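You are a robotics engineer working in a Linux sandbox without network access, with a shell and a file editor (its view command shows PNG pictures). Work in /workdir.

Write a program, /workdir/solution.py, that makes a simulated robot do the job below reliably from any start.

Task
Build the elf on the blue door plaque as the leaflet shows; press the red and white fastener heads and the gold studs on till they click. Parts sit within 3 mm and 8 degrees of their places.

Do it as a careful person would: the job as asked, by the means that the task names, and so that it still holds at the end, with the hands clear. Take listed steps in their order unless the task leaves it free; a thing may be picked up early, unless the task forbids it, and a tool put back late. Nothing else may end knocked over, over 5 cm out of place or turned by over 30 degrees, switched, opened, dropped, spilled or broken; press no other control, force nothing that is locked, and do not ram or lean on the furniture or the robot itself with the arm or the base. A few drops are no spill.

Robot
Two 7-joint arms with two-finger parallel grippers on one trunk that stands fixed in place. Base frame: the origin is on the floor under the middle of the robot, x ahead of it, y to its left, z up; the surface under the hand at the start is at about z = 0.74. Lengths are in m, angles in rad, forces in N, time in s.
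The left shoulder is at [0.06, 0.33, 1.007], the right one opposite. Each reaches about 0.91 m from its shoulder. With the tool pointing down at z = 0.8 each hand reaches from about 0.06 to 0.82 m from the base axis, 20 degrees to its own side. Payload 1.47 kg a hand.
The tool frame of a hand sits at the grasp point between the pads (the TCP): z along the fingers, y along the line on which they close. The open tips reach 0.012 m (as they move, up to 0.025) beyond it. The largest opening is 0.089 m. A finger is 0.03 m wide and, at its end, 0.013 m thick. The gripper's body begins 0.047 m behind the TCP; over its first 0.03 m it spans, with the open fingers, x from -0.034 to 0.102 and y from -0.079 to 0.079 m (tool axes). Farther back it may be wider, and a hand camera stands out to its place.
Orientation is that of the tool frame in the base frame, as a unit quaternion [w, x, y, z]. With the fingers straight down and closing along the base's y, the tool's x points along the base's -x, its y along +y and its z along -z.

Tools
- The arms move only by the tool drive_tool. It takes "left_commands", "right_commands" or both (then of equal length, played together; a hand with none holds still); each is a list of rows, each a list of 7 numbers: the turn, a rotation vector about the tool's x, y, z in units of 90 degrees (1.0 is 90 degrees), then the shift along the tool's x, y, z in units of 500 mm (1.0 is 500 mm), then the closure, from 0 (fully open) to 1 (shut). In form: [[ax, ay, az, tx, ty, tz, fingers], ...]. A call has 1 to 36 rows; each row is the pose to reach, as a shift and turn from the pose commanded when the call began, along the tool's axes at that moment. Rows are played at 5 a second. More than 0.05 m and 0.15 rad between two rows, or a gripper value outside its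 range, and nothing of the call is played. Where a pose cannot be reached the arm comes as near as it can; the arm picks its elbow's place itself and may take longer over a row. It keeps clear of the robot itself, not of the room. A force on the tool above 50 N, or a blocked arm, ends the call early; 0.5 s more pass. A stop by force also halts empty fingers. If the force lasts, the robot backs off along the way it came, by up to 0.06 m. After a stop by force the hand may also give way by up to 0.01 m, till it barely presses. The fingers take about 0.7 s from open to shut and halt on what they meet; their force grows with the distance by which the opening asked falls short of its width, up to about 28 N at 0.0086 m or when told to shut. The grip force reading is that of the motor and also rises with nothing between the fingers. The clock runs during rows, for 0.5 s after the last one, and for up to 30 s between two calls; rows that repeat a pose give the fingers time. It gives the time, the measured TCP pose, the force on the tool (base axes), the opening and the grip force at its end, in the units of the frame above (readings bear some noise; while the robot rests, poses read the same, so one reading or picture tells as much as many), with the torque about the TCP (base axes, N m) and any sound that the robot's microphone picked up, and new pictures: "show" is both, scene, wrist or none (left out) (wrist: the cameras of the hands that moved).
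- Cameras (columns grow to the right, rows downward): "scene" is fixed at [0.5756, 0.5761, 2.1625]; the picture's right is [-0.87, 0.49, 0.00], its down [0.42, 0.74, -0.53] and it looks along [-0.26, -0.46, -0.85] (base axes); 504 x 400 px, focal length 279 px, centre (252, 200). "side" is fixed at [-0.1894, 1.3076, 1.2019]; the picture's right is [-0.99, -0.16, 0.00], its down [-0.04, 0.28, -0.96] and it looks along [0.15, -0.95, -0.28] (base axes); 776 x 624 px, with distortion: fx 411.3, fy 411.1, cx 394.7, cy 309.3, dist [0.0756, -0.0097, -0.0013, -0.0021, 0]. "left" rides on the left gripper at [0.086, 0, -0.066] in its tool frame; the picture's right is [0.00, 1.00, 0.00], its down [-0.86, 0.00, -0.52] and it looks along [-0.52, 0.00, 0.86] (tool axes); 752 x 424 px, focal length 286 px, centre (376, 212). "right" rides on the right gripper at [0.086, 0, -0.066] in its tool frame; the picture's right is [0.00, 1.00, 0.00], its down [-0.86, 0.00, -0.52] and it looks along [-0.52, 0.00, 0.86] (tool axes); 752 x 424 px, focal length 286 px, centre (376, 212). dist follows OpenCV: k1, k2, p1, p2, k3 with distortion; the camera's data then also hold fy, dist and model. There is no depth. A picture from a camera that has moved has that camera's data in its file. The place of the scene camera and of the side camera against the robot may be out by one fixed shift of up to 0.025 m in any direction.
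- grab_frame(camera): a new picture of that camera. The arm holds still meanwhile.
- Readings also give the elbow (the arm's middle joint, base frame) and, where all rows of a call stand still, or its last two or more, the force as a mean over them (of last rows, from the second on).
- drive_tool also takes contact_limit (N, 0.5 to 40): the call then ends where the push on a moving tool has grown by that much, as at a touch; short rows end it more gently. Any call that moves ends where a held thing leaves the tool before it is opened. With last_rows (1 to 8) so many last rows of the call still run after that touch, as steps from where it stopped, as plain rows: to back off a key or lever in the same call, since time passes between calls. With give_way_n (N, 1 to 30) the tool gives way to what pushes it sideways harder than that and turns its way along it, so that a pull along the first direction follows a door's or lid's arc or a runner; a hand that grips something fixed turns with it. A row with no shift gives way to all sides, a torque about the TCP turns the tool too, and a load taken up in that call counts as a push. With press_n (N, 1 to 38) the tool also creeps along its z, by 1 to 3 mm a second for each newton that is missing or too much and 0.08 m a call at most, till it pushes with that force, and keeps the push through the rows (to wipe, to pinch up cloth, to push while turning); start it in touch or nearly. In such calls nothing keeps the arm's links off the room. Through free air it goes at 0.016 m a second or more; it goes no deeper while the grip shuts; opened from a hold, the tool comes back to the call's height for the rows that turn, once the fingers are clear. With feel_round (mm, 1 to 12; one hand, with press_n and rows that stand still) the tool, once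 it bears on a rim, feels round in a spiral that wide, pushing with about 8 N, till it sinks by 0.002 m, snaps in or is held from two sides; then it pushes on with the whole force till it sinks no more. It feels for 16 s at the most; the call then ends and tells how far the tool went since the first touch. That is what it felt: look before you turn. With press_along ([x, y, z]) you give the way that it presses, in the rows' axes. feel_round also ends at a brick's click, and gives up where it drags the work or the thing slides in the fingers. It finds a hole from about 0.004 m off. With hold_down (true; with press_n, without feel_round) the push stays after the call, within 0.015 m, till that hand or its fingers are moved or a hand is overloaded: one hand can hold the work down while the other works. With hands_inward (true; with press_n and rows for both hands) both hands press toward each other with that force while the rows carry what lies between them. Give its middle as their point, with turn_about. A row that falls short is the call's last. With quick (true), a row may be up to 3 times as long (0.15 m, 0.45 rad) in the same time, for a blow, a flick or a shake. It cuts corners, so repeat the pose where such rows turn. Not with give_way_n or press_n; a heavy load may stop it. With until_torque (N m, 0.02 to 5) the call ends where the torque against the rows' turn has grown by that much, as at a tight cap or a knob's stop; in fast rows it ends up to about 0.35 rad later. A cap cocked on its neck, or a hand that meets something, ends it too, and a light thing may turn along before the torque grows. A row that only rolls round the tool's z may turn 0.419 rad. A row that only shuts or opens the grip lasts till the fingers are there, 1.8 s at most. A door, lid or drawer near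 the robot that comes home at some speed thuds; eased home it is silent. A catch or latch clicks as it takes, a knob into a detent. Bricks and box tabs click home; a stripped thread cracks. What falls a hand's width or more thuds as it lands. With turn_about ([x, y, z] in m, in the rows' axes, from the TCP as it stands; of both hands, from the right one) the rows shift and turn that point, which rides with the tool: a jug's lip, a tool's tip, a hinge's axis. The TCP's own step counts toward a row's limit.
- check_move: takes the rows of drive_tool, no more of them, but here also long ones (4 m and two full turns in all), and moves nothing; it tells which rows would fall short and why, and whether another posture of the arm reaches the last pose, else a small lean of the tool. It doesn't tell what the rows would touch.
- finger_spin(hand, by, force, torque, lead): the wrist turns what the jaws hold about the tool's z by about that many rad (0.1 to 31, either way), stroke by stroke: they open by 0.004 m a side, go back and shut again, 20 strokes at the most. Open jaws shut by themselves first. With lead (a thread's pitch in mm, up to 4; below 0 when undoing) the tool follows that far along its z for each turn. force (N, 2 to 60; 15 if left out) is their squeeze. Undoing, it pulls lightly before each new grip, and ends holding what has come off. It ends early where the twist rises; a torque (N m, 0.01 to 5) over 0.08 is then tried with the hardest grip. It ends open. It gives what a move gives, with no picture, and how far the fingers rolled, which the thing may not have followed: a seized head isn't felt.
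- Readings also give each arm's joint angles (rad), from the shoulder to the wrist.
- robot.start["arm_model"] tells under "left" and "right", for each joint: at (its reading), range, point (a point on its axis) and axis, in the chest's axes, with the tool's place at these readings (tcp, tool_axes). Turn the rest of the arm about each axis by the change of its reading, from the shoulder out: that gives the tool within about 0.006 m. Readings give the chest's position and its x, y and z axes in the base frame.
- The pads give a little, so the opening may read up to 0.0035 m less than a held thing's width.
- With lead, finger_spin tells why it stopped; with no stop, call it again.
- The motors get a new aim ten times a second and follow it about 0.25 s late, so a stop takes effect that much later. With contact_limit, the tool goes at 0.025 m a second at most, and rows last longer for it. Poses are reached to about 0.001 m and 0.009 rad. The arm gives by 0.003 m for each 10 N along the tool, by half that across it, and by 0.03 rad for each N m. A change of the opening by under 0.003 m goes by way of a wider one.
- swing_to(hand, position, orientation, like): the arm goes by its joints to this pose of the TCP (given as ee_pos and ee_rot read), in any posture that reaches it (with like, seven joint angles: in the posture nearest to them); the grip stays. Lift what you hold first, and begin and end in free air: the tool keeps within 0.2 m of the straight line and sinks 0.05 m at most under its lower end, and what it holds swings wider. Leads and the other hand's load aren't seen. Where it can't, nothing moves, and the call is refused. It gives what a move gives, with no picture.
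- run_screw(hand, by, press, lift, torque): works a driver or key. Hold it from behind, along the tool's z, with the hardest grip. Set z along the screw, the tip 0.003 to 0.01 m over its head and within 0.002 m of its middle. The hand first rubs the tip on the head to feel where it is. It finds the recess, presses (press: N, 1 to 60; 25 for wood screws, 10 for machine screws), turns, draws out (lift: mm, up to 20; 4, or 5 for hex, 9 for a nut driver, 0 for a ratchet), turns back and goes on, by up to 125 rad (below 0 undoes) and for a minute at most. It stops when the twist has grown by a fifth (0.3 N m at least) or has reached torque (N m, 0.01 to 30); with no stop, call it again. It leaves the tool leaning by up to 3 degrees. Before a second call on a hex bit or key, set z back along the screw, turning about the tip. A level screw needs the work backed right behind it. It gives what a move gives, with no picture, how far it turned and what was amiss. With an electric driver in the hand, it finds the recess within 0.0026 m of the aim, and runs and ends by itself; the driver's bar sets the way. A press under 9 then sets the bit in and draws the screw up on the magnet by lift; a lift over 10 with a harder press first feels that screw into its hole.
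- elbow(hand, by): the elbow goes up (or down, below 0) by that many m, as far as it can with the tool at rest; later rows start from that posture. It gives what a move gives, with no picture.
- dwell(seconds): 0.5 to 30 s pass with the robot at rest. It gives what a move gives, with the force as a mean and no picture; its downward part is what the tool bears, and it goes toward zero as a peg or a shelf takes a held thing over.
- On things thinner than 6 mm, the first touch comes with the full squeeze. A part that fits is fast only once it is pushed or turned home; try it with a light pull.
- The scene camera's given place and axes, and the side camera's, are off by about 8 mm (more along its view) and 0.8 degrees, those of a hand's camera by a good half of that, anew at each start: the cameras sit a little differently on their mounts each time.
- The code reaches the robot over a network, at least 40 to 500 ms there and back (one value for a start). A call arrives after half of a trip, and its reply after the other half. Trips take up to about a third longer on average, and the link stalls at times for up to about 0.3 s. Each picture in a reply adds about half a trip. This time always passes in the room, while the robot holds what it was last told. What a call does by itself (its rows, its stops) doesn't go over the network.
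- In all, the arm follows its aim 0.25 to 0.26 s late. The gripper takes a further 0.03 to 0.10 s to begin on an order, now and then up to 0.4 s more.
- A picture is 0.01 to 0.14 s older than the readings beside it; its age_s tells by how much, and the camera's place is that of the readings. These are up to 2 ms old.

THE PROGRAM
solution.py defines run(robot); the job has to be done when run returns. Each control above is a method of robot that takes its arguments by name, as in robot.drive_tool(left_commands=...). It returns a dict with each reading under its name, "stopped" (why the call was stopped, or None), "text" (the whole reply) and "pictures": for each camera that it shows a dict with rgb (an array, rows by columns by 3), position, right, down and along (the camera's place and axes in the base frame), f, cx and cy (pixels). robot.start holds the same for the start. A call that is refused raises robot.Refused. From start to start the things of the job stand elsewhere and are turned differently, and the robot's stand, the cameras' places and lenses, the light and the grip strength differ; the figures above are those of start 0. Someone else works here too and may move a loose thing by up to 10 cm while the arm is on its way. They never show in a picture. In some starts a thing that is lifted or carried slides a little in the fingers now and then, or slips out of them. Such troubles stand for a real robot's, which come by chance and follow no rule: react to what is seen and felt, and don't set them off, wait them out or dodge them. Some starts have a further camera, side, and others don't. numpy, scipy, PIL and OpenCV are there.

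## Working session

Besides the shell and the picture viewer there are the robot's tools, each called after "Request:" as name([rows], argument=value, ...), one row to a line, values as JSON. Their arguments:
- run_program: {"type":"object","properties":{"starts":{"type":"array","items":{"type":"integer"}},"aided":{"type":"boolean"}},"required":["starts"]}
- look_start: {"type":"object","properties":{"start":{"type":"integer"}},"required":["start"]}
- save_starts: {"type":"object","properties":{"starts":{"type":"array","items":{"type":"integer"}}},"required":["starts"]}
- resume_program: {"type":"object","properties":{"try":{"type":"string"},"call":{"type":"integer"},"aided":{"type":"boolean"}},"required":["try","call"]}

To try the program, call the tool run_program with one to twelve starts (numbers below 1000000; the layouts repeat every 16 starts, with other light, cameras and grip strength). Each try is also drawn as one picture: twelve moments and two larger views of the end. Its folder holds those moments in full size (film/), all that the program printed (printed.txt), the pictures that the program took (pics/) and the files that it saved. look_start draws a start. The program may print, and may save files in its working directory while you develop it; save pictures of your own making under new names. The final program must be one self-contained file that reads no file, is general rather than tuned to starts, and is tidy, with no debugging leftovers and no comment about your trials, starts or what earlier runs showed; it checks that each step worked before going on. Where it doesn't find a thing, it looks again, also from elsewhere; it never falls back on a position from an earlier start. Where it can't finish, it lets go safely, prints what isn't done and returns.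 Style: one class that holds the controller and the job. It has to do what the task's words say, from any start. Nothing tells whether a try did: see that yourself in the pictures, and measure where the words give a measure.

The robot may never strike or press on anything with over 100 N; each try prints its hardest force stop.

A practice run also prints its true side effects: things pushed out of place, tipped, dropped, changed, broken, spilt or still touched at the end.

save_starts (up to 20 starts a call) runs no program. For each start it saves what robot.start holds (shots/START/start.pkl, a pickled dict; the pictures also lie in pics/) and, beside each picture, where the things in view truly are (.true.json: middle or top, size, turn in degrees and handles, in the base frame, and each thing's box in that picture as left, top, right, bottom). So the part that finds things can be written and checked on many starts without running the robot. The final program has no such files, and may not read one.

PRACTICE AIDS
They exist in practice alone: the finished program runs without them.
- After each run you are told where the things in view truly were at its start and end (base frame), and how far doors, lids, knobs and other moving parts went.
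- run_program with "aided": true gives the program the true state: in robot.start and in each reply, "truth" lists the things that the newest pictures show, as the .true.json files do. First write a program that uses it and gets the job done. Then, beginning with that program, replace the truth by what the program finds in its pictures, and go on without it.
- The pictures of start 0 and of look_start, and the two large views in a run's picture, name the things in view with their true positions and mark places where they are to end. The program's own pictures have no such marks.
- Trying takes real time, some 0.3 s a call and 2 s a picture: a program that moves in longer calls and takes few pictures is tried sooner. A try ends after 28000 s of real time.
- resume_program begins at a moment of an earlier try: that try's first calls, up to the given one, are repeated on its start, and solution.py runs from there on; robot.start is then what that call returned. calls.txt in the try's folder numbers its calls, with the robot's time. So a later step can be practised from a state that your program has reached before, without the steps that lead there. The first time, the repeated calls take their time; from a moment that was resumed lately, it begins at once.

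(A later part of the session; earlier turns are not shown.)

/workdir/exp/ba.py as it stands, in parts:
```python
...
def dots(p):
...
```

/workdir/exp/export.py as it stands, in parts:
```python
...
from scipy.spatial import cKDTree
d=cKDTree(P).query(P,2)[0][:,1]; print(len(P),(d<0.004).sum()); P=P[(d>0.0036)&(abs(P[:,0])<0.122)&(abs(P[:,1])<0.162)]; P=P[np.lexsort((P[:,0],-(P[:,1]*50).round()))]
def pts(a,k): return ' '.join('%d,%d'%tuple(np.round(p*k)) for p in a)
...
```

```bash
cd /workdir; cat exp/ba.py exp/ba2.py exp/ba3.py | head -150; cat src/05_data.py | head -30; cat exp/show.py
```

```text
import sys,pickle; sys.path.insert(0,'exp')
from base import *
from scipy.optimize import least_squares
from scipy.spatial import cKDTree
np.set_printoptions(precision=3,suppress=True,linewidth=200)
def campose(p,he=np.zeros(6)):
    M=np.stack([p['right'],p['down'],p['along']],1); U,_,Vt=np.linalg.svd(M); M=U@Vt
    return p['position']+M@he[:3], M@Rot.from_rotvec(he[3:6]).as_matrix()
def proj(p,X,he=np.zeros(6)):
    c,M=campose(p,he); Y=(X-c)@M; f=p['f']*(1+(he[6] if len(he)>6 else 0))
    xy=Y[...,:2]/Y[...,2:]
    if len(he)>7: xy=xy*(1+he[7]*(xy**2).sum(-1,keepdims=True))
    return xy*f+[p['cx']-0.5,p['cy']-0.5]
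def back(p,uv,z,he=np.zeros(6)):
    c,M=campose(p,he); d=np.c_[(np.array(uv,float)-[p['cx']-.5,p['cy']-.5])/p['f'],np.ones(len(uv))]@M.T
    return c+d*((z-c[2])/d[:,2])[:,None]
def dots(p):
    im=p['rgb'].astype(np.float32); g=im[...,0]*.6+im[...,1]*.4
    bg=cv2.morphologyEx(cv2.GaussianBlur(g,(0,0),0.8),cv2.MORPH_OPEN,np.ones((13,13),np.uint8))
    th=g-bg; ths=cv2.GaussianBlur(th,(0,0),0.7)
    n,lab,st,cen=cv2.connectedComponentsWithStats((ths>22).astype(np.uint8))
    out=[]
    for i in range(1,n):
        x,y,w,h,a=st[i]
        if a<2 or a>130 or x<4 or y<4 or x+w>747 or y+h>419 or max(w,h)>2.2*min(w,h)+1: continue
        sl=np.s_[y-3:y+h+3,x-3:x+w+3]; m=cv2.dilate((lab[sl]==i).astype(np.uint8),np.ones((3,3),np.uint8))>0
        ring=im[sl][~m]; 
        blue=(ring[:,2]>ring[:,0]*1.15)
        if blue.mean()<0.97 or ring[:,0].std()>9: continue
        c=im[sl][lab[sl]==i].mean(0)
        if c[2]<c[0]*0.85: continue
        wt=np.clip(g[sl]-np.median(g[sl][~m]),0,None)*m; yy,xx=np.mgrid[sl]
        out.append([(wt*xx).sum()/wt.sum(),(wt*yy).sum()/wt.sum(),wt.sum()])
    return np.array(out).reshape(-1,3)
if __name__=='__main__':
    runs={1:('runs/004_start1',(0.602,0.075,-90)),2:('runs/004_start2',(0.656,0.02,-91)),0:('runs/003_start0',(0.552,0.025,-90))}
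    V=[]
    for s,(d,pp) in runs.items():
        for p in pickle.load(open(d+'/shots.pkl','rb')):
            if p['tag']!='plq': continue
            uv=dots(p)
            if len(uv)<15: continue
            X=back(p,uv[:,:2],0.752); L=(X[:,:2]-pp[:2])@Rz(D(pp[2]))[:2,:2]
            k=(abs(L[:,0])<0.135)&(abs(L[:,1])<0.175)
            if k.sum()>15: V.append(dict(p=p,s=s,uv=uv[k,:2],L=L[k],w=uv[k,2])); print(s,p['hand'],k.sum(),end='; ')
    # seed map from the first wide view, add the others by homography
    ref=V[7]['L'].copy(); 
    def align(v,ref):
        best=None; t=cKDTree(ref)
        dd=(ref[None]-v['L'][:,None]).reshape(-1,2); dd=dd[np.abs(dd).max(1)<0.015]
        cnt=[len(x) for x in cKDTree(dd).query_ball_point(dd,0.0015)]; L=v['L']+dd[np.argmax(cnt)]
        for r in(0.003,0.002,0.0012,0.001):
            dist,j=t.query(L); k=dist<r
            H,_=cv2.findHomography(v['L'][k]*1e3,ref[j[k]]*1e3,cv2.RANSAC,0.8); L=cv2.perspectiveTransform(v['L'][None]*1e3,H)[0]/1e3
        dist,j=t.query(L); return L,j,dist
    for rep in range(2):
        for v in V:
            L,j,dist=align(v,ref); ref=np.r_[ref,L[dist>0.002]]
    for v in V:
        L,j,dist=align(v,ref); v['k']=dist<0.001; v['j']=j
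    cnt=np.bincount(np.concatenate([v['j'][v['k']] for v in V]),minlength=len(ref)); good=cnt>=6
    idx=np.cumsum(good)-1; ref=ref[good]; print(len(ref),'dots')
    for v in V: v['k']&=good[v['j']]; v['j']=idx[v['j']]
    cams=sorted({(v['s'],v['p']['hand']) for v in V}); SS=list(runs)
    for NP in(6,8):
        def unpack(x): 
            return x[:len(cams)*NP].reshape(-1,NP), x[len(cams)*NP:len(cams)*NP+4*len(SS)].reshape(-1,4), x[len(cams)*NP+4*len(SS):].reshape(-1,2)
        def res(x,sep=False):
            he,pp,P=unpack(x); r=[]
            for v in V:
                q=pp[SS.index(v['s'])]; X=np.c_[P[v['j'][v['k']]],np.zeros(v['k'].sum())]@Rz(q[3]).T+q[:3]
                r.append((proj(v['p'],X,he[cams.index((v['s'],v['p']['hand']))])-v['uv'][v['k']]).ravel())
            if sep: return r
            return np.concatenate(r+[(P-ref).ravel()*1,he[:,:6].ravel()*10])
        x0=np.r_[np.zeros(len(cams)*NP),np.ravel([[*runs[s][1][:2],0.752,D(runs[s][1][2])] for s in SS]),ref.ravel()]
        o=least_squares(res,x0,x_scale=1e-3,loss='soft_l1',f_scale=0.3,max_nfev=30); he,pp,P=unpack(o.x)
        print(cams); print(he*1e3); print(pp*[1e3,1e3,1e3,57.296])
        print([ (round(float(np.sqrt((r**2).mean())),2),tuple(r.reshape(-1,2).mean(0).round(2).tolist())) for r in res(o.x,True)])
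        if NP==6: pickle.dump(dict(he=dict(zip(cams,he)),pp=dict(zip(SS,pp)),P=P),open('exp/ba.pkl','wb'))
import sys,pickle; sys.path.insert(0,'exp')
from ba import *
B0=pickle.load(open('exp/ba.pkl','rb')); P=B0['P']
runs={1:'runs/004_start1',2:'runs/004_start2',0:'runs/003_start0'}
K=np.array([[286,0,375.5],[0,286,211.5],[0,0,1.]])
V=[]
for s,d in runs.items():
    for p in pickle.load(open(d+'/shots.pkl','rb')):
        if p['tag']!='plq': continue
        uv=dots(p)[:,:2]
        if len(uv)<15: continue
        q=B0['pp'][s]; X=np.c_[P,np.zeros(len(P))]
        pr=proj(p,X@Rz(q[3]).T+q[:3],B0['he'][(s,p['hand'])])
        for r in(6,3,1.5,1):
            dist,j=cKDTree(pr).query(uv); k=dist<r
            if k.sum()<12: break
            ok,rv,tv=cv2.solvePnP(X[j[k]],uv[k],K,None,flags=cv2.SOLVEPNP_ITERATIVE)
            pr=cv2.projectPoints(X,rv,tv,K,None)[0][:,0]
        else: V.append(dict(p=p,s=s,uv=uv[k],j=j[k]))
for it in range(30):
    acc=[[] for _ in P]
    for v in V:
        X=np.c_[P,np.zeros(len(P))]
        ok,rv,tv=cv2.solvePnP(X[v['j']],v['uv'],K,None); R=cv2.Rodrigues(rv)[0]; v['M']=R.T; v['c']=-R.T@tv[:,0]
        v['e']=np.sqrt(((cv2.projectPoints(X[v['j']],rv,tv,K,None)[0][:,0]-v['uv'])**2).mean())
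        d=np.c_[(v['uv']-K[:2,2])/286,np.ones(len(v['j']))]@R; t=-v['c'][2]/d[:,2]
        for j,x,tt in zip(v['j'],v['c']+d*t[:,None],t): acc[j].append([*x[:2],tt**-2])
    P=np.array([np.average(np.array(a)[:,:2],0,np.array(a)[:,2]) if a else P[i] for i,a in enumerate(acc)])
print([round(v['e'],2) for v in V])
pickle.dump((V,P),open('exp/ba2.pkl','wb'))
for key in sorted({(v['s'],v['p']['hand']) for v in V}):
    W=[v for v in V if (v['s'],v['p']['hand'])==key]
    def res(x):
        r=[]
        for v in W:
            c,M=campose(v['p'],x[:6]); Rp=Rot.from_rotvec(x[9:12]).as_matrix()@Rz(-np.pi/2)
            r.append(np.r_[c-(Rp@v['c']*(1+x[12])+x[6:9]),Rot.from_matrix(M@(Rp@v['M']).T).as_rotvec()*.2])
        return np.ravel(r)
    o=least_squares(res,np.r_[np.zeros(6),B0['pp'][key[0]][:3],0,0,0,0],x_scale=1e-3)
    print(key,o.x*1e3); print((res(o.x).reshape(-1,6)*[1e3,1e3,1e3,5e3,5e3,5e3]).round(1), [v['p']['age_s'] for v in W])
import sys,pickle; sys.path.insert(0,'exp')
from ba import *
V,P=pickle.load(open('exp/ba2.pkl','rb')); B0=pickle.load(open('exp/ba.pkl','rb'))
for key in sorted({(v['s'],v['p']['hand']) for v in V}):
    W=[v for v in V if (v['s'],v['p']['hand'])==key]
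    print(key, {k:v for k,v in W[0]['p'].items() if k in('f','cx','cy','dist','fy')})
    for extra in(0,1):
        def res(x,sep=False):
            r=[]
            for v in W:
                Rp=Rot.from_rotvec(x[9:12]).as_matrix()@Rz(-np.pi/2); X=np.c_[P[v['j']],np.zeros(len(v['j']))]@Rp.T+x[6:9]
                r.append((proj(v['p'],X,np.r_[x[:6],x[12:14]*extra])+x[14:16]*1e3*extra-v['uv']).ravel())
            return r if sep else np.concatenate(r)
        o=least_squares(res,np.r_[np.zeros(6),B0['pp'][key[0]][:3],np.zeros(7)],x_scale=1e-3)
        print('  ',o.x*1e3); print('     ',np.array([np.sqrt((r**2).mean()) for r in res(o.x,True)]))
# The snow flakes printed on the plaque: x,y in the plaque's frame, in units of 0.01 mm.
FLAKES = """
    -9747,12316 7312,7359 7537,8309 8012,7425 10390,8837 10612,8257 11397,2023 11971,2216 -9884,-9 -5352,-27 10263,-94
    -5801,-2543 7194,-3985 4967,-7694 6309,-8094 10401,-10487 -577,-12922 6432,-12338 9110,-11756 -11455,-13658
    -9878,-13016
"""

# The print of each flat part as coloured polygons, painted in this order: x,y in units of 0.1 mm. "card" is the
# outline. Hand and boot are those for the plaque's +x side; the other two are their mirror images.
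PRINTS = {
    "sleeve": """
        card: -303,15 -302,-21 -291,-52 -278,-71 -249,-95 -209,-109 -6,-140 232,-103 257,-90 283,-65 303,-15 302,21
            291,52 278,71 249,95 209,109 6,140 -232,103 -257,90 -283,65;
        green: -295,13 -295,-13 -287,-41 -271,-67 -245,-88 -209,-101 -6,-132 20,-131 228,-96 253,-83 276,-61 287,-41
            295,-13 295,13 287,41 271,67 245,88 209,101 6,132 -20,131 -228,96 -253,83 -276,61 -287,41;
    """,
    "thigh": """
        card: -317,28 -319,-13 -308,-57 -286,-92 -248,-123 -185,-142 -14,-169 52,-165 190,-141 240,-127 274,-104
            296,-78 310,-52 319,-13 317,28 302,69 286,92 248,123 185,142 14,169 -52,165 -190,141 -240,127 -286,92
            -308,57;
        red: -309,26 -311,-11 -300,-55 -279,-88 -244,-116 -185,-134 -14,-161 52,-157 190,-133 236,-120 270,-97 292,-70
            303,-47 311,-11 309,26 295,65 279,88 244,116 185,134 14,161 -52,157 -190,133 -236,120 -256,108 -279,88
            -300,55;
    """,
    "hand": """
        card: 596,196 570,175 554,142 552,92 562,50 592,-2 656,-74 661,-112 678,-147 676,-187 687,-217 712,-239
            768,-252 779,-267 790,-300 784,-350 751,-462 754,-500 773,-510 786,-506 807,-488 825,-488 836,-498
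            849,-531 859,-537 879,-532 904,-510 918,-511 943,-529 961,-527 976,-506 977,-450 986,-435 1009,-432
            1042,-452 1055,-449 1065,-438 1063,-402 1012,-266 1003,-207 1010,-188 1025,-172 1091,-130 1112,-111
            1119,-96 1115,-78 1105,-70 1087,-68 1052,-79 1008,-102 983,-99 971,-82 961,-51 943,-29 933,5 921,25 897,43
import pickle,sys,cv2,numpy as np
def mont(ims,cols,out,scale=1.0):
    ims=[cv2.resize(i,None,fx=scale,fy=scale,interpolation=cv2.INTER_CUBIC if scale>1 else cv2.INTER_AREA) for i in ims]
    h=max(i.shape[0] for i in ims);w=max(i.shape[1] for i in ims)
    rows=(len(ims)+cols-1)//cols
    M=np.zeros((rows*h,cols*w,3),np.uint8)
    for k,i in enumerate(ims):
        M[k//cols*h:k//cols*h+i.shape[0],k%cols*w:k%cols*w+i.shape[1]]=i
    cv2.imwrite(out,M)
def bgr(p,rot=True):
    i=np.ascontiguousarray(p['rgb'][:,:,::-1])
    return cv2.rotate(i,cv2.ROTATE_180) if rot else i
if __name__=='__main__':
    S=pickle.load(open(sys.argv[1],'rb'))
    idx=eval(sys.argv[2])
    mont([bgr(S[i]) for i in idx],int(sys.argv[3]),sys.argv[5],float(sys.argv[4]))
```

View /workdir/start0/pics/000_right.png

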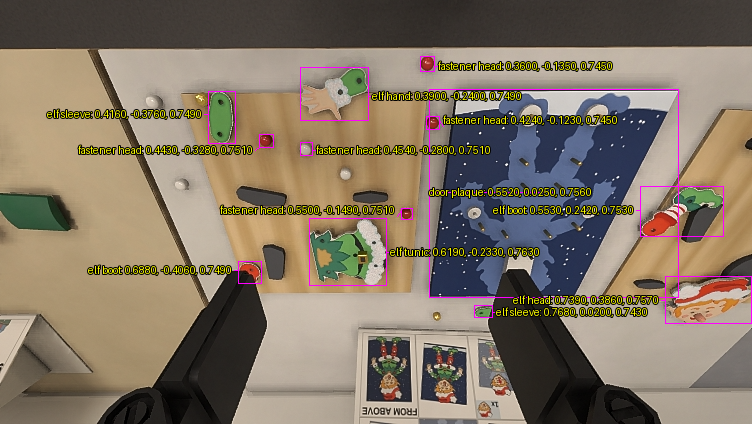

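```bash
cd /workdir; cat > /tmp/a.py <<'E'
import sys; sys.path.insert(0,'exp')
import pickle,numpy as np
from scipy.spatial import cKDTree
V,P=pickle.load(open('exp/ba4.pkl','rb'))
cnt=np.bincount(np.concatenate([v['j'] for v in V]),minlength=len(P)); print(len(P),cnt)
P=P[cnt>=5]; d=cKDTree(P).query(P,2)[0][:,1]; print(np.sort(d*1e3).round(1)); print(P.min(0),P.max(0))
E
python3 /tmp/a.py; grep -n "ba4" exp/*.py; cat exp/pl4.py
```

```text
118 [ 5 21 21  4  8 24  8 20 18  6 25 20 16  9  7 28  7 24  9 27 26 28 10 27
  9 25 26 25 11 31 28 13 28 28 34 15 13 16 17 29 12 26 12 32  3 23 11 12
 19 12  7 21  4  6  6  9  9 11 10 11 14 10  3  5  6  6  7  6  7  8  7  7
  7  7  8  7  7  7  8  8  3  1  1  6  5  0  1  6 19 21 26 23 14 17 27 23
 22 25 19 21 16 23 15 16 18 18 23 18 17 24 13 13 21 19 18 14 19 15]
[ 0.   0.   0.   0.   0.   0.   0.   0.   0.1  0.1  0.1  0.1  0.1  0.1
  0.1  0.1  0.1  0.1  0.1  0.1  0.1  0.1  0.1  0.1  0.1  0.1  0.1  0.1
  0.1  0.1  0.1  0.1  0.1  0.1  0.1  0.1  0.1  0.1  0.1  0.1  0.1  0.1
  0.1  0.1  0.1  0.1  0.2  0.2  0.2  0.2  0.7  0.7  0.7  0.7  0.7  0.7
  0.8  0.8  0.8  0.8  0.8  0.8  0.8  0.8  0.8  0.8  0.8  0.8  0.8  0.8
  0.8  0.8  0.9  0.9  0.9  0.9  0.9  0.9  0.9  0.9  1.   1.   1.   1.
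  1.1  1.1  1.1  1.1  6.1  6.1  6.2  6.2  7.   7.   8.2  8.8 14.  14.
 17.  17.  18.1 18.1 20.4 21.9 25.6 25.6 25.8 27.4 40.8]
[-0.11863784 -0.13786805] [0.11971478 0.15081149]
exp/export.py:2:polys=pickle.load(open('exp/polys.pkl','rb')); V,P=pickle.load(open('exp/ba4.pkl','rb'))
exp/pl2.py:20:pickle.dump((V,P),open('exp/ba4.pkl','wb'))
exp/pl3.py:4:V,P=pickle.load(open('exp/ba4.pkl','rb'))
exp/pl4.py:5:V,P=pickle.load(open('exp/ba4.pkl','rb'))
exp/pt1.py:4:V,P=pickle.load(open('exp/ba4.pkl','rb')); B0=pickle.load(open('exp/ba.pkl','rb'))
import sys,pickle,warnings; sys.path.insert(0,'exp'); warnings.simplefilter('ignore')
from pl1 import warp
from ba import *
from show import mont
V,P=pickle.load(open('exp/ba4.pkl','rb'))
W=[v for v in V if v['s']==1 or v['s']==2 and v['p']['hand']=='left']
ims=[]
for (x,y,zs) in((39,-141,(5.5,16.5)),(-39,-141,(5.5,16.5)),(82,-7,(5.5,12)),(-82,-7,(5.5,12)),(11,68,(11,17.5)),(-13,66,(11,17.5)),(31,26,(16.5,)),(-31,26,(16.5,))):
    for z in zs:
        o=np.nan_to_num(np.nanmedian([warp(v,(x-15)/1e3,(x+15)/1e3,(y-15)/1e3,(y+15)/1e3,0.0001,z/1e3) for v in W],0))[:300,:300]
        im=np.clip(o[...,::-1],0,255).astype(np.uint8).copy()
        for k in range(0,300,10): im[k,:4 if k%50 else 12]=(0,0,255); im[:4 if k%50 else 12,k]=(0,0,255)
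        im[150,::6]=(0,255,0); im[::6,150]=(0,255,0)
        cv2.putText(im,'%g %g z%g'%(x,y,z),(20,290),0,.5,(0,0,255)); ims.append(im)
mont(ims,5,'v/a.png')
```

```bash
cd /workdir; cat exp/pl1.py exp/pl2.py exp/pl3.py; cat > /tmp/a.py <<'E'
import sys; sys.path.insert(0,'exp')
import pickle,numpy as np
from scipy.spatial import cKDTree
V,P=pickle.load(open('exp/ba4.pkl','rb'))
t=cKDTree(P)
for a,b in sorted(t.query_pairs(0.002)):
    ua=[i for i,v in enumerate(V) if a in v['j']]; ub=[i for i,v in enumerate(V) if b in v['j']]
    print(a,b,(P[a]*1e3).round(1),((P[b]-P[a])*1e3).round(2),ua,ub)
print([(i,v['s'],v['p']['hand'],len(v['j']),round(v['e'],2)) for i,v in enumerate(V)])
E
python3 /tmp/a.py | cut -c1-250 | tail -50
```

```text
import sys,pickle; sys.path.insert(0,'exp')
from ba import *
V,P=pickle.load(open('exp/ba2.pkl','rb'))
def warp(v,x0,x1,y0,y1,res,z=0):
    xs=np.arange(x0,x1,res); ys=np.arange(y1,y0,-res); X=np.stack(list(np.meshgrid(xs,ys))+[np.full((len(ys),len(xs)),z)],-1)
    Y=(X-v['c'])@v['M']; uv=(Y[...,:2]/Y[...,2:]*286+[375.5,211.5]).astype(np.float32)
    im=cv2.remap(v['p']['rgb'],uv[...,0],uv[...,1],cv2.INTER_CUBIC).astype(np.float32)
    ok=(uv[...,0]>1)&(uv[...,0]<750)&(uv[...,1]>1)&(uv[...,1]<422)&(Y[...,2]>0)
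    ok&=~((im.max(-1)<60)&(im[...,2]<im[...,0]*1.25)&(uv[...,1]>235))
    im[~ok]=np.nan; return im
if __name__=='__main__':
    st=np.array([warp(v,-.14,.14,-.18,.18,0.0004) for v in V if v['s']==1 or v['s']==2 and v['p']['hand']=='left'])
    o=np.nanmedian(st,0); cv2.imwrite('v/a.png',np.nan_to_num(o)[...,::-1]); g=np.nan_to_num(o)
    # edges
    b=g[...,2]-g[...,0]
    def edge(prof):
        d=np.abs(np.gradient(prof)); i=np.argmax(d); w=d[max(i-3,0):i+4]; return (w*np.arange(max(i-3,0),i+4)).sum()/w.sum()
    for name,pts in(('L',[(-.14+.0004*edge(b[r,:70]),.18-.0004*r) for r in range(80,760,10)]),('R',[(-.14+.0004*(630+edge(b[r,630:])),.18-.0004*r) for r in range(80,760,10)])):
        pts=np.array(pts); print(name,np.polyfit(pts[:,1],pts[:,0],1)*1e3)
    pts=np.array([(-.14+.0004*c,.18-.0004*edge(b[:70,c])) for c in range(80,620,10)]); print('T',np.polyfit(*pts.T,1)*1e3)
    pts=np.array([(-.14+.0004*c,.18-.0004*(820+edge(g[820:,c,2]))) for c in list(range(60,130,5))+list(range(320,380,5))+list(range(590,640,5))]); print('B',np.polyfit(*pts.T,1)*1e3)
import sys,pickle,warnings; sys.path.insert(0,'exp'); warnings.simplefilter('ignore')
from pl1 import *
def ortho():
    st=np.array([warp(v,-.14,.14,-.18,.18,0.0004) for v in V if v['s']==1 or v['s']==2 and v['p']['hand']=='left'])
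    return np.nan_to_num(np.nanmedian(st,0))
def edge(prof,lo=4):
    d=np.abs(np.gradient(prof)); i=lo+np.argmax(d[lo:-lo]); w=d[i-3:i+4]; return (w*np.arange(i-3,i+4)).sum()/w.sum()
def fit(a,b):
    k=np.ones(len(a),bool)
    for _ in range(4):
        p=np.polyfit(a[k],b[k],1); r=abs(np.polyval(p,a)-b); k=r<max(2.5*np.median(r),5e-5)
    return p
g=ortho(); b=g[...,0]
L=np.array([(-.14+.0004*edge(b[r,:50]),.18-.0004*r) for r in range(80,760,10)]); R_=np.array([(-.14+.0004*(635+edge(b[r,635:675])),.18-.0004*r) for r in range(80,760,10)])
T=np.array([(-.14+.0004*c,.18-.0004*(30+edge(b[30:60,c]))) for c in range(80,620,10)]); Bo=np.array([(-.14+.0004*c,.18-.0004*(855+edge(g[855:890,c,2]))) for c in list(range(60,130,5))+list(range(320,380,5))+list(range(590,640,5))])
l,r,t,bo=fit(L[:,1],L[:,0]),fit(R_[:,1],R_[:,0]),fit(*T.T),fit(*Bo.T); print(l*1e3,r*1e3,t*1e3,bo*1e3)
ang=(-l[0]-r[0]+t[0]+bo[0])/4; c=np.array([(l[1]+r[1])/2,(t[1]+bo[1])/2,0]); Q=Rz(ang)
for v in V: v['c']=Q.T@(v['c']-c); v['M']=Q.T@v['M']
P=((np.c_[P,np.zeros(len(P))]-c)@Q)[:,:2]
pickle.dump((V,P),open('exp/ba4.pkl','wb'))
g=ortho(); np.save('exp/plaque.npy',g)
gg=cv2.GaussianBlur(g[...,2],(0,0),1.5)
for x,y in((-31,23),(31,23),(-68,10),(68,10),(-22,-52),(22,-52),(-33,-87),(33,-87)):
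    cx,cy=int((x+140)/.4),int((180-y)/.4); s=gg[cy-10:cy+11,cx-10:cx+11]; w=np.clip(s.min()*.4+np.median(s)*.6-s,0,None); yy,xx=np.mgrid[cy-10:cy+11,cx-10:cx+11]
    print(round(-140+.4*(w*xx).sum()/w.sum(),2),round(180-.4*(w*yy).sum()/w.sum(),2))
import sys,pickle; sys.path.insert(0,'exp')
from ba import *
from show import mont
V,P=pickle.load(open('exp/ba4.pkl','rb'))
def side(v,x,y,half=0.016,z0=-0.006,z1=0.026,res=0.0001):
    d=np.array([x,y,0])-v['c']; d[2]=0; d/=np.linalg.norm(d); e=np.array([d[1],-d[0],0])
    a,z=np.meshgrid(np.arange(-half,half,res),np.arange(z1,z0,-res)); X=np.array([x,y,0])+a[...,None]*e+z[...,None]*np.array([0,0,1.])
    Y=(X-v['c'])@v['M']; uv=(Y[...,:2]/Y[...,2:]*286+[375.5,211.5]).astype(np.float32)
    im=cv2.remap(v['p']['rgb'],uv[...,0],uv[...,1],cv2.INTER_CUBIC)[...,::-1].copy()
    im=np.clip(im*1.4,0,255).astype(np.uint8)
    for zz in range(0,26,5): cv2.line(im,(0,int((z1-zz/1e3)/res)),(40,int((z1-zz/1e3)/res)),(0,255,255)); 
    im[:8,160]=(0,0,255)
    ang=np.degrees(np.arctan2(np.hypot(x-v['c'][0],y-v['c'][1]),v['c'][2]))
    cv2.putText(im,'%d deg'%ang,(200,20),0,.5,(0,255,0)); return im
W=[v for v in V if v['s']==0][-3:]
ims=[]
for x,y in((31,26.4),(67.6,13.3),(22.5,-49.2),(32.6,-83.8),(39,-140.5),(82,-7),(12,66)):
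    for v in W: ims.append(side(v,x/1e3,y/1e3))
mont([ims[i] for i in(1,2,4,5,6,7,9,10,12,13,15,17,19,20)],5,'v/a.png')
7 67 [80.4 91.4] [-0.39 -0.85] [2, 5, 6, 7, 8, 10, 11, 14, 15, 16, 17, 18, 30, 31, 34, 35, 36, 37, 38, 43] [21, 22, 25, 26, 27, 28]
8 63 [115.1  87.9] [-0.64 -0.93] [0, 2, 5, 6, 7, 9, 10, 11, 14, 15, 16, 29, 30, 31, 35, 36, 37, 38] [20, 22, 25, 26, 27]
9 104 [-82.4  82.5] [-0.01  0.13] [18, 19, 22, 25, 26, 27] [2, 5, 6, 7, 11, 14, 15, 16, 17, 21, 30, 31, 34, 35, 36, 37, 38, 43]
10 68 [58.9 82.9] [-0.27 -0.72] [0, 1, 2, 5, 6, 7, 8, 9, 10, 11, 14, 15, 16, 17, 18, 29, 30, 31, 34, 35, 36, 37, 38, 43, 44] [20, 21, 22, 25, 26, 27, 28]
13 105 [-110.6   71.7] [0.06 0.07] [9, 15, 18, 19, 20, 22, 25, 26, 27] [0, 1, 2, 5, 6, 7, 10, 14, 16, 17, 21, 29, 30, 34, 35, 36, 37, 38]
14 106 [-79.2  71.2] [-0.01  0.13] [18, 19, 20, 22, 25, 26, 27] [0, 1, 2, 5, 6, 7, 9, 10, 11, 14, 15, 16, 17, 21, 29, 30, 31, 34, 35, 36, 37, 38, 43]
15 69 [62.1 63. ] [-0.36 -0.68] [0, 1, 2, 4, 5, 6, 7, 8, 9, 10, 11, 14, 15, 16, 17, 18, 29, 30, 31, 34, 35, 36, 37, 38, 40, 41, 43, 44] [20, 21, 22, 24, 25, 26, 27, 28]
16 107 [-85.2  61.5] [0.01 0.13] [18, 19, 22, 24, 25, 26, 27] [0, 1, 2, 4, 5, 6, 7, 14, 15, 17, 21, 31, 34, 35, 36, 37, 38, 43]
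17 70 [50.  59.3] [-0.29 -0.59] [1, 2, 4, 5, 6, 7, 8, 10, 11, 14, 15, 17, 18, 30, 31, 34, 35, 36, 37, 38, 40, 41, 43, 44] [21, 22, 24, 25, 26, 27, 28]
18 109 [-65.4  55. ] [0.03 0.18] [9, 18, 19, 20, 22, 24, 25, 26, 27] [0, 1, 2, 4, 5, 6, 7, 10, 11, 14, 15, 16, 17, 21, 29, 30, 31, 34, 35, 36, 37, 38, 43, 44]
19 72 [114.7  49.8] [-0.7  -0.75] [0, 1, 2, 4, 5, 6, 7, 8, 9, 10, 11, 13, 14, 15, 16, 17, 18, 19, 29, 30, 31, 33, 34, 35, 36, 42, 44] [20, 21, 24, 25, 26, 27, 28]
20 71 [83.4 48.6] [-0.47 -0.69] [0, 1, 2, 4, 5, 6, 7, 8, 9, 10, 11, 13, 14, 16, 17, 18, 19, 29, 30, 31, 33, 34, 35, 36, 37, 38] [20, 21, 22, 24, 25, 27, 28]
21 73 [69.4 40.8] [-0.38 -0.59] [0, 1, 2, 4, 5, 6, 7, 8, 9, 10, 11, 13, 14, 15, 16, 17, 18, 19, 29, 30, 31, 33, 34, 35, 36, 37, 38, 43] [20, 21, 22, 24, 25, 27, 28]
22 90 [-107.1   38.8] [0.08 0.08] [9, 13, 18, 20, 22, 24, 25, 26, 27, 28] [0, 1, 2, 4, 5, 6, 7, 8, 11, 14, 15, 16, 17, 19, 21, 29, 30, 31, 33, 34, 35, 36, 37, 38, 42, 44]
23 74 [96.1 39.1] [-0.58 -0.65] [0, 1, 2, 4, 5, 6, 7, 8, 9, 10, 11, 13, 14, 16, 17, 18, 19, 29, 30, 31, 33, 34, 36, 37, 38, 42, 44] [20, 21, 22, 24, 25, 26, 27, 28]
24 91 [-98.1  35.8] [0.07 0.1 ] [13, 18, 19, 20, 22, 24, 25, 27, 28] [0, 1, 2, 4, 5, 7, 8, 9, 11, 14, 16, 17, 21, 29, 30, 31, 33, 34, 36, 37, 38, 42, 44]
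25 75 [83.7 36.1] [-0.51 -0.59] [0, 1, 2, 4, 5, 7, 8, 9, 10, 11, 13, 14, 16, 17, 18, 19, 29, 30, 31, 33, 34, 36, 37, 38, 42] [20, 21, 22, 24, 25, 27, 28]
26 76 [96.7 28.3] [-0.61 -0.6 ] [0, 1, 2, 4, 5, 7, 8, 9, 10, 11, 13, 14, 16, 17, 18, 19, 29, 30, 31, 33, 34, 36, 37, 38, 42, 44] [20, 21, 22, 24, 25, 27, 28]
27 77 [90.9 15.8] [-0.59 -0.55] [0, 1, 2, 4, 5, 7, 8, 9, 10, 11, 13, 14, 16, 17, 18, 19, 29, 30, 31, 33, 34, 36, 37, 38, 44] [20, 21, 22, 24, 25, 27, 28]
28 94 [-110.2  -27.6] [0.07 0.07] [13, 18, 19, 20, 22, 23, 24, 25, 27, 28, 39] [0, 1, 2, 3, 4, 5, 7, 8, 9, 10, 11, 12, 14, 16, 21, 29, 30, 31, 33, 34, 36, 37, 38, 40, 41, 43, 44]
29 78 [113.6 -35.8] [-0.77 -0.31] [0, 1, 2, 3, 4, 5, 7, 8, 9, 10, 11, 12, 13, 14, 16, 18, 19, 29, 30, 31, 32, 33, 34, 36, 37, 38, 39, 40, 41, 43, 44] [20, 21, 22, 23, 24, 25, 27, 28]
30 79 [110.8 -54.4] [-0.76 -0.22] [0, 1, 2, 3, 4, 7, 8, 9, 10, 11, 12, 13, 16, 18, 19, 29, 30, 31, 32, 33, 36, 37, 38, 39, 40, 41, 43, 44] [20, 21, 22, 23, 24, 25, 27, 28]
31 95 [-70.8 -63.2] [0.03 0.07] [9, 10, 13, 16, 18, 19, 20, 21, 22, 24, 27, 28, 43] [0, 1, 2, 3, 4, 7, 8, 11, 12, 17, 23, 29, 30, 31, 32, 33, 36, 37, 38, 40, 41, 42, 44]
32 83 [106.4 -63.4] [-0.76 -0.16] [0, 1, 2, 3, 4, 7, 8, 9, 10, 11, 12, 13, 16, 18, 19, 29, 30, 31, 32, 33, 36, 37, 38, 39, 40, 41, 43, 44] [20, 21, 22, 24, 27, 28]
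33 84 [103.5 -77.8] [-0.7  -0.08] [0, 1, 2, 3, 4, 7, 8, 9, 10, 11, 12, 13, 16, 18, 19, 29, 30, 31, 32, 33, 36, 37, 38, 39, 40, 41, 43, 44] [20, 21, 22, 24, 27]
34 80 [ 63.1 -80.9] [-0.6   0.04] [0, 1, 2, 3, 4, 5, 7, 8, 9, 10, 11, 12, 13, 14, 16, 17, 18, 19, 20, 29, 30, 31, 32, 33, 34, 36, 37, 38, 39, 40, 41, 42, 43, 44] [22, 25, 27]
35 96 [-63.1 -96.9] [-0.01  0.07] [9, 11, 13, 14, 16, 18, 19, 21, 23, 24, 27, 31, 36, 39, 43] [0, 1, 2, 3, 4, 5, 7, 8, 10, 12, 17, 20, 22, 28, 29, 30, 32, 33, 34, 40, 41, 42]
36 97 [ -6.7 -97.2] [0.04 0.03] [9, 10, 11, 14, 16, 19, 20, 21, 22, 24, 27, 28, 43] [0, 1, 2, 3, 4, 5, 7, 8, 12, 13, 17, 23, 29, 30, 31, 32, 33, 34, 36, 37, 38, 39, 40, 41, 42]
37 85 [ -90.2 -100.5] [-1.44  0.17] [9, 10, 11, 13, 17, 18, 19, 20, 21, 22, 23, 24, 27, 31, 39, 43] []
37 98 [ -90.2 -100.5] [0.02 0.07] [9, 10, 11, 13, 17, 18, 19, 20, 21, 22, 23, 24, 27, 31, 39, 43] [0, 1, 2, 3, 4, 7, 8, 12, 16, 28, 29, 30, 32, 33, 36, 37, 38, 40, 41]
38 81 [ -75.5 -101.9] [-0.31  0.  ] [9, 10, 11, 13, 14, 17, 18, 19, 20, 21, 22, 23, 24, 27, 31, 39, 43] [25]
38 99 [ -75.5 -101.9] [0.01 0.03] [9, 10, 11, 13, 14, 17, 18, 19, 20, 21, 22, 23, 24, 27, 31, 39, 43] [0, 1, 2, 3, 4, 5, 7, 8, 12, 16, 28, 29, 30, 32, 33, 34, 36, 37, 38, 40, 41]
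40 82 [ -82.9 -111.7] [-0.41  0.08] [9, 10, 14, 17, 18, 19, 21, 23, 27, 31, 39, 43] [25]
40 112 [ -82.9 -111.7] [0.   0.07] [9, 10, 14, 17, 18, 19, 21, 23, 27, 31, 39, 43] [0, 1, 2, 3, 7, 8, 11, 12, 16, 20, 22, 28, 29, 30, 32, 34, 36, 37, 38, 40, 41]
42 117 [ -98.6 -121.9] [-0.01  0.05] [2, 9, 16, 18, 19, 21, 23, 31, 36, 38, 39, 43] [0, 1, 3, 7, 12, 20, 22, 27, 29, 30, 32, 37, 40, 41, 42]
43 86 [  64.3 -123.4] [-0.59  0.24] [0, 1, 2, 3, 4, 7, 8, 9, 10, 11, 12, 13, 16, 17, 18, 19, 20, 21, 23, 29, 30, 31, 32, 33, 36, 37, 38, 39, 40, 41, 42, 43] [27]
44 88 [  -5.8 -129. ] [ 0.07 -0.19] [24, 27, 28] [0, 1, 3, 4, 7, 8, 9, 10, 12, 13, 16, 19, 20, 21, 23, 29, 30, 33, 36]
46 116 [ -86.6 -130.1] [-0.01  0.05] [9, 11, 16, 17, 18, 19, 21, 23, 31, 39, 43] [0, 1, 2, 3, 7, 10, 12, 20, 22, 27, 29, 30, 32, 36, 37, 38, 40, 41, 42]
47 114 [ -76.2 -133.5] [0.01 0.04] [9, 11, 16, 17, 18, 19, 21, 23, 31, 36, 39, 43] [0, 1, 2, 3, 7, 10, 12, 20, 22, 27, 29, 30, 32, 37, 38, 40, 41, 42]
49 115 [ -82.1 -137.9] [-0.03  0.07] [2, 9, 10, 11, 12, 18, 19, 21, 23, 31, 39, 43] [0, 1, 3, 20, 22, 29, 30, 32, 36, 37, 38, 40, 41, 42]
50 100 [  10.9 -132.4] [0.03 0.02] [9, 10, 19, 20, 21, 27, 43] [0, 1, 3, 4, 8, 12, 13, 23, 29, 30, 32, 33, 39, 40, 41, 42]
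52 93 [-98.9  -0.1] [0.09 0.06] [13, 18, 24, 25] [1, 2, 4, 5, 11, 14, 19, 21, 22, 31, 33, 34, 37, 38, 40, 41, 44]
53 89 [-118.6   40.9] [0.08 0.07] [13, 18, 19, 24, 25, 26] [1, 2, 4, 5, 6, 14, 15, 16, 17, 21, 22, 33, 34, 35, 36, 37, 38, 40, 41, 42, 44]
54 92 [-84.  21.] [0.06 0.11] [13, 18, 19, 22, 24, 25] [1, 2, 4, 5, 11, 14, 17, 21, 31, 33, 34, 37, 38, 44]
55 108 [-76.5  60.5] [0.04 0.13] [9, 18, 19, 20, 22, 24, 25, 26, 27] [1, 2, 4, 5, 6, 14, 15, 16, 17, 21, 29, 34, 35, 36, 37, 38, 43]
62 111 [-58.2 -25.5] [0.15 0.09] [24, 25, 26] [5, 6, 11, 14, 15, 19, 23, 33, 34, 35, 40, 41, 44]
81 99 [ -75.8 -101.9] [0.32 0.03] [25] [0, 1, 2, 3, 4, 5, 7, 8, 12, 16, 28, 29, 30, 32, 33, 34, 36, 37, 38, 40, 41]
82 112 [ -83.3 -111.6] [ 0.41 -0.  ] [25] [0, 1, 2, 3, 7, 8, 11, 12, 16, 20, 22, 28, 29, 30, 32, 34, 36, 37, 38, 40, 41]
85 98 [ -91.6 -100.3] [ 1.46 -0.1 ] [] [0, 1, 2, 3, 4, 7, 8, 12, 16, 28, 29, 30, 32, 33, 36, 37, 38, 40, 41]
[(0, 1, 'right', 46, np.float64(0.06)), (1, 1, 'right', 47, np.float64(0.06)), (2, 1, 'right', 53, np.float64(0.03)), (3, 1, 'right', 24, np.float64(0.05)), (4, 1, 'right', 35, np.float64(0.04)), (5, 1, 'right', 42, np.float64(0.04)), (6, 1, 'right',
```

```bash
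cd /workdir; cat > exp/ba5.py <<'E'
import sys; sys.path.insert(0,'exp')
from ba import *
V,P=pickle.load(open('exp/ba4.pkl','rb'))
cnt=np.bincount(np.concatenate([v['j'] for v in V]),minlength=len(P))
keep=[]
for i in np.argsort(-cnt):
    if cnt[i]>=5 and all(np.linalg.norm(P[i]-P[k])>0.002 for k in keep): keep.append(i)
P0=P[keep]; P=P0.copy(); print(len(P))
print({(v['s'],v['p']['hand'],v['p']['f'],v['p']['cx'],v['p']['cy']) for v in V})
for it in range(20):
    acc=[[] for _ in P]
    for v in V:
        if it==0:
            v['all']=dots(v['p'])[:,:2]
        p=v['p']; K=np.array([[p['f'],0,p['cx']-.5],[0,p['f'],p['cy']-.5],[0,0,1.]])
        X=np.c_[P,np.zeros(len(P))]; Y=(X-v['c'])@v['M']; uv=Y[:,:2]/Y[:,2:]*p['f']+K[:2,2]
        d,j=cKDTree(uv).query(v['all']); k=d<(3 if it<3 else 1.0); v['j']=j[k]; v['uv']=v['all'][k]
        ok,rv,tv=cv2.solvePnP(X[v['j']],v['uv'],K,None); R=cv2.Rodrigues(rv)[0]; v['M']=R.T; v['c']=-R.T@tv[:,0]
        v['e']=np.sqrt(((cv2.projectPoints(X[v['j']],rv,tv,K,None)[0][:,0]-v['uv'])**2).mean())
        d=np.c_[(v['uv']-K[:2,2])/p['f'],np.ones(len(v['j']))]@R; t=-v['c'][2]/d[:,2]
        if v['e']<0.12:
          for j,x,tt in zip(v['j'],v['c']+d*t[:,None],t): acc[j].append([*x[:2],tt**-2])
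    P=np.array([np.average(np.array(a)[:,:2],0,np.array(a)[:,2]) if a else P[i] for i,a in enumerate(acc)])
print([(v['s'],v['p']['hand'][0],len(v['j']),round(float(v['e']),2)) for v in V]); print(abs(P-P0).max(),[len(a) for a in acc])
pickle.dump((V,P),open('exp/ba5.pkl','wb'))
E
python3 exp/ba5.py
```

```text
65
{(2, 'right', 286.0, 376.0, 212.0), (2, 'left', 286.0, 376.0, 212.0), (1, 'left', 286.0, 376.0, 212.0), (0, 'right', 286.0, 376.0, 212.0), (1, 'right', 286.0, 376.0, 212.0)}
[(1, 'r', 46, 0.06), (1, 'r', 47, 0.06), (1, 'r', 53, 0.04), (1, 'r', 24, 0.05), (1, 'r', 35, 0.04), (1, 'r', 42, 0.04), (1, 'r', 33, 0.04), (1, 'r', 49, 0.06), (1, 'r', 41, 0.04), (1, 'l', 45, 0.08), (1, 'l', 45, 0.05), (1, 'l', 51, 0.04), (1, 'l', 24, 0.05), (1, 'l', 29, 0.05), (1, 'l', 42, 0.04), (1, 'l', 31, 0.05), (1, 'l', 47, 0.06), (1, 'l', 47, 0.08), (1, 'l', 46, 0.05), (1, 'l', 47, 0.04), (2, 'r', 44, 0.06), (2, 'r', 47, 0.05), (2, 'r', 52, 0.04), (2, 'r', 25, 0.05), (2, 'r', 36, 0.04), (2, 'r', 46, 0.03), (2, 'r', 31, 0.04), (2, 'r', 50, 0.06), (2, 'r', 42, 0.04), (2, 'l', 46, 0.05), (2, 'l', 52, 0.05), (2, 'l', 52, 0.04), (2, 'l', 22, 0.04), (2, 'l', 32, 0.03), (2, 'l', 44, 0.04), (2, 'l', 32, 0.05), (2, 'l', 52, 0.06), (2, 'l', 47, 0.04), (2, 'l', 47, 0.05), (0, 'r', 23, 0.03), (0, 'r', 33, 0.02), (0, 'r', 33, 0.03), (0, 'r', 22, 0.04), (0, 'r', 39, 0.03), (0, 'r', 29, 0.03)]
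3.986271347231063e-05 [41, 36, 39, 35, 35, 36, 35, 36, 35, 34, 35, 38, 33, 33, 36, 32, 32, 39, 32, 32, 33, 31, 31, 23, 32, 36, 30, 27, 38, 26, 27, 27, 34, 39, 27, 25, 26, 30, 22, 35, 24, 19, 23, 27, 30, 24, 25, 21, 26, 24, 25, 19, 23, 27, 26, 20, 17, 16, 14, 14, 13, 13, 12, 11, 6]
```

```bash
cd /workdir; python3 - <<'E'
s=open('exp/export.py').read()
s=s.replace("ba4","ba5").replace("d=cKDTree(P).query(P,2)[0][:,1]; print(len(P),(d<0.004).sum()); P=P[(d>0.0036)&(abs(P[:,0])<0.122)&(abs(P[:,1])<0.162)]; ","print(len(P)); ")
open('exp/export.py','w').write(s)
E
python3 exp/export.py; python3 exp/t1.py 2>&1 | head -9 | cut -c1-300
```

```text
65
0.35188984870910645 {('sleeve', False): 169, ('thigh', False): 180, ('hand', False): 185, ('hand', True): 185, ('boot', False): 397, ('boot', True): 397, ('tunic', False): 721, ('head', False): 638}
0 left (array([ 0.55,  0.03,  0.75, -0.01,  0.  , -1.58]), 33) 0.6 | 0 right (array([ 0.55,  0.02,  0.75, -0.01, -0.  , -1.57]), 41) 0.55 | 
3 left (array([ 0.61, -0.08,  0.76,  0.01, -0.  , -1.56]), 23) 0.42 | 3 right (array([ 0.61, -0.07,  0.75,  0.  ,  0.  , -1.57]), 30) 0.65 | 
6 left (array([0.59, 0.03, 0.74, 0.01, 0.  , 1.54]), 31) 0.64 | 6 right (array([ 0.59,  0.05,  0.77, -0.  , -0.01,  1.55]), 39) 0.7 | 
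9 left (array([ 0.56,  0.13,  0.76,  0.01, -0.  , -1.55]), 38) 0.7 | 9 right (array([ 0.56,  0.12,  0.76,  0.  , -0.  , -1.55]), 34) 0.66 | 
12 left (array([ 0.69,  0.14,  0.75,  0.  , -0.  , -1.54]), 21) 0.58 | 12 right (array([ 0.69,  0.14,  0.74,  0.01,  0.01, -1.53]), 31) 0.52 | 
15 left (array([0.72, 0.12, 0.75, 0.01, 0.01, 1.6 ]), 24) 0.44 | 15 right None 0.34 | 
handR [0.022, 0.064] 0.42 0.49 score 0.91 vis 1.00 [ 630.97 -394.81  745.75    1.47   -1.17  -98.35] slope 1.7 [ 0.04  0.05  0.23 12.12 22.01  1.37]
      [-0.08  0.6  -0.98 -1.64 -0.97  0.12] 0.92 [0.06 0.25 1.44 1.59 1.81 0.2 ]
```

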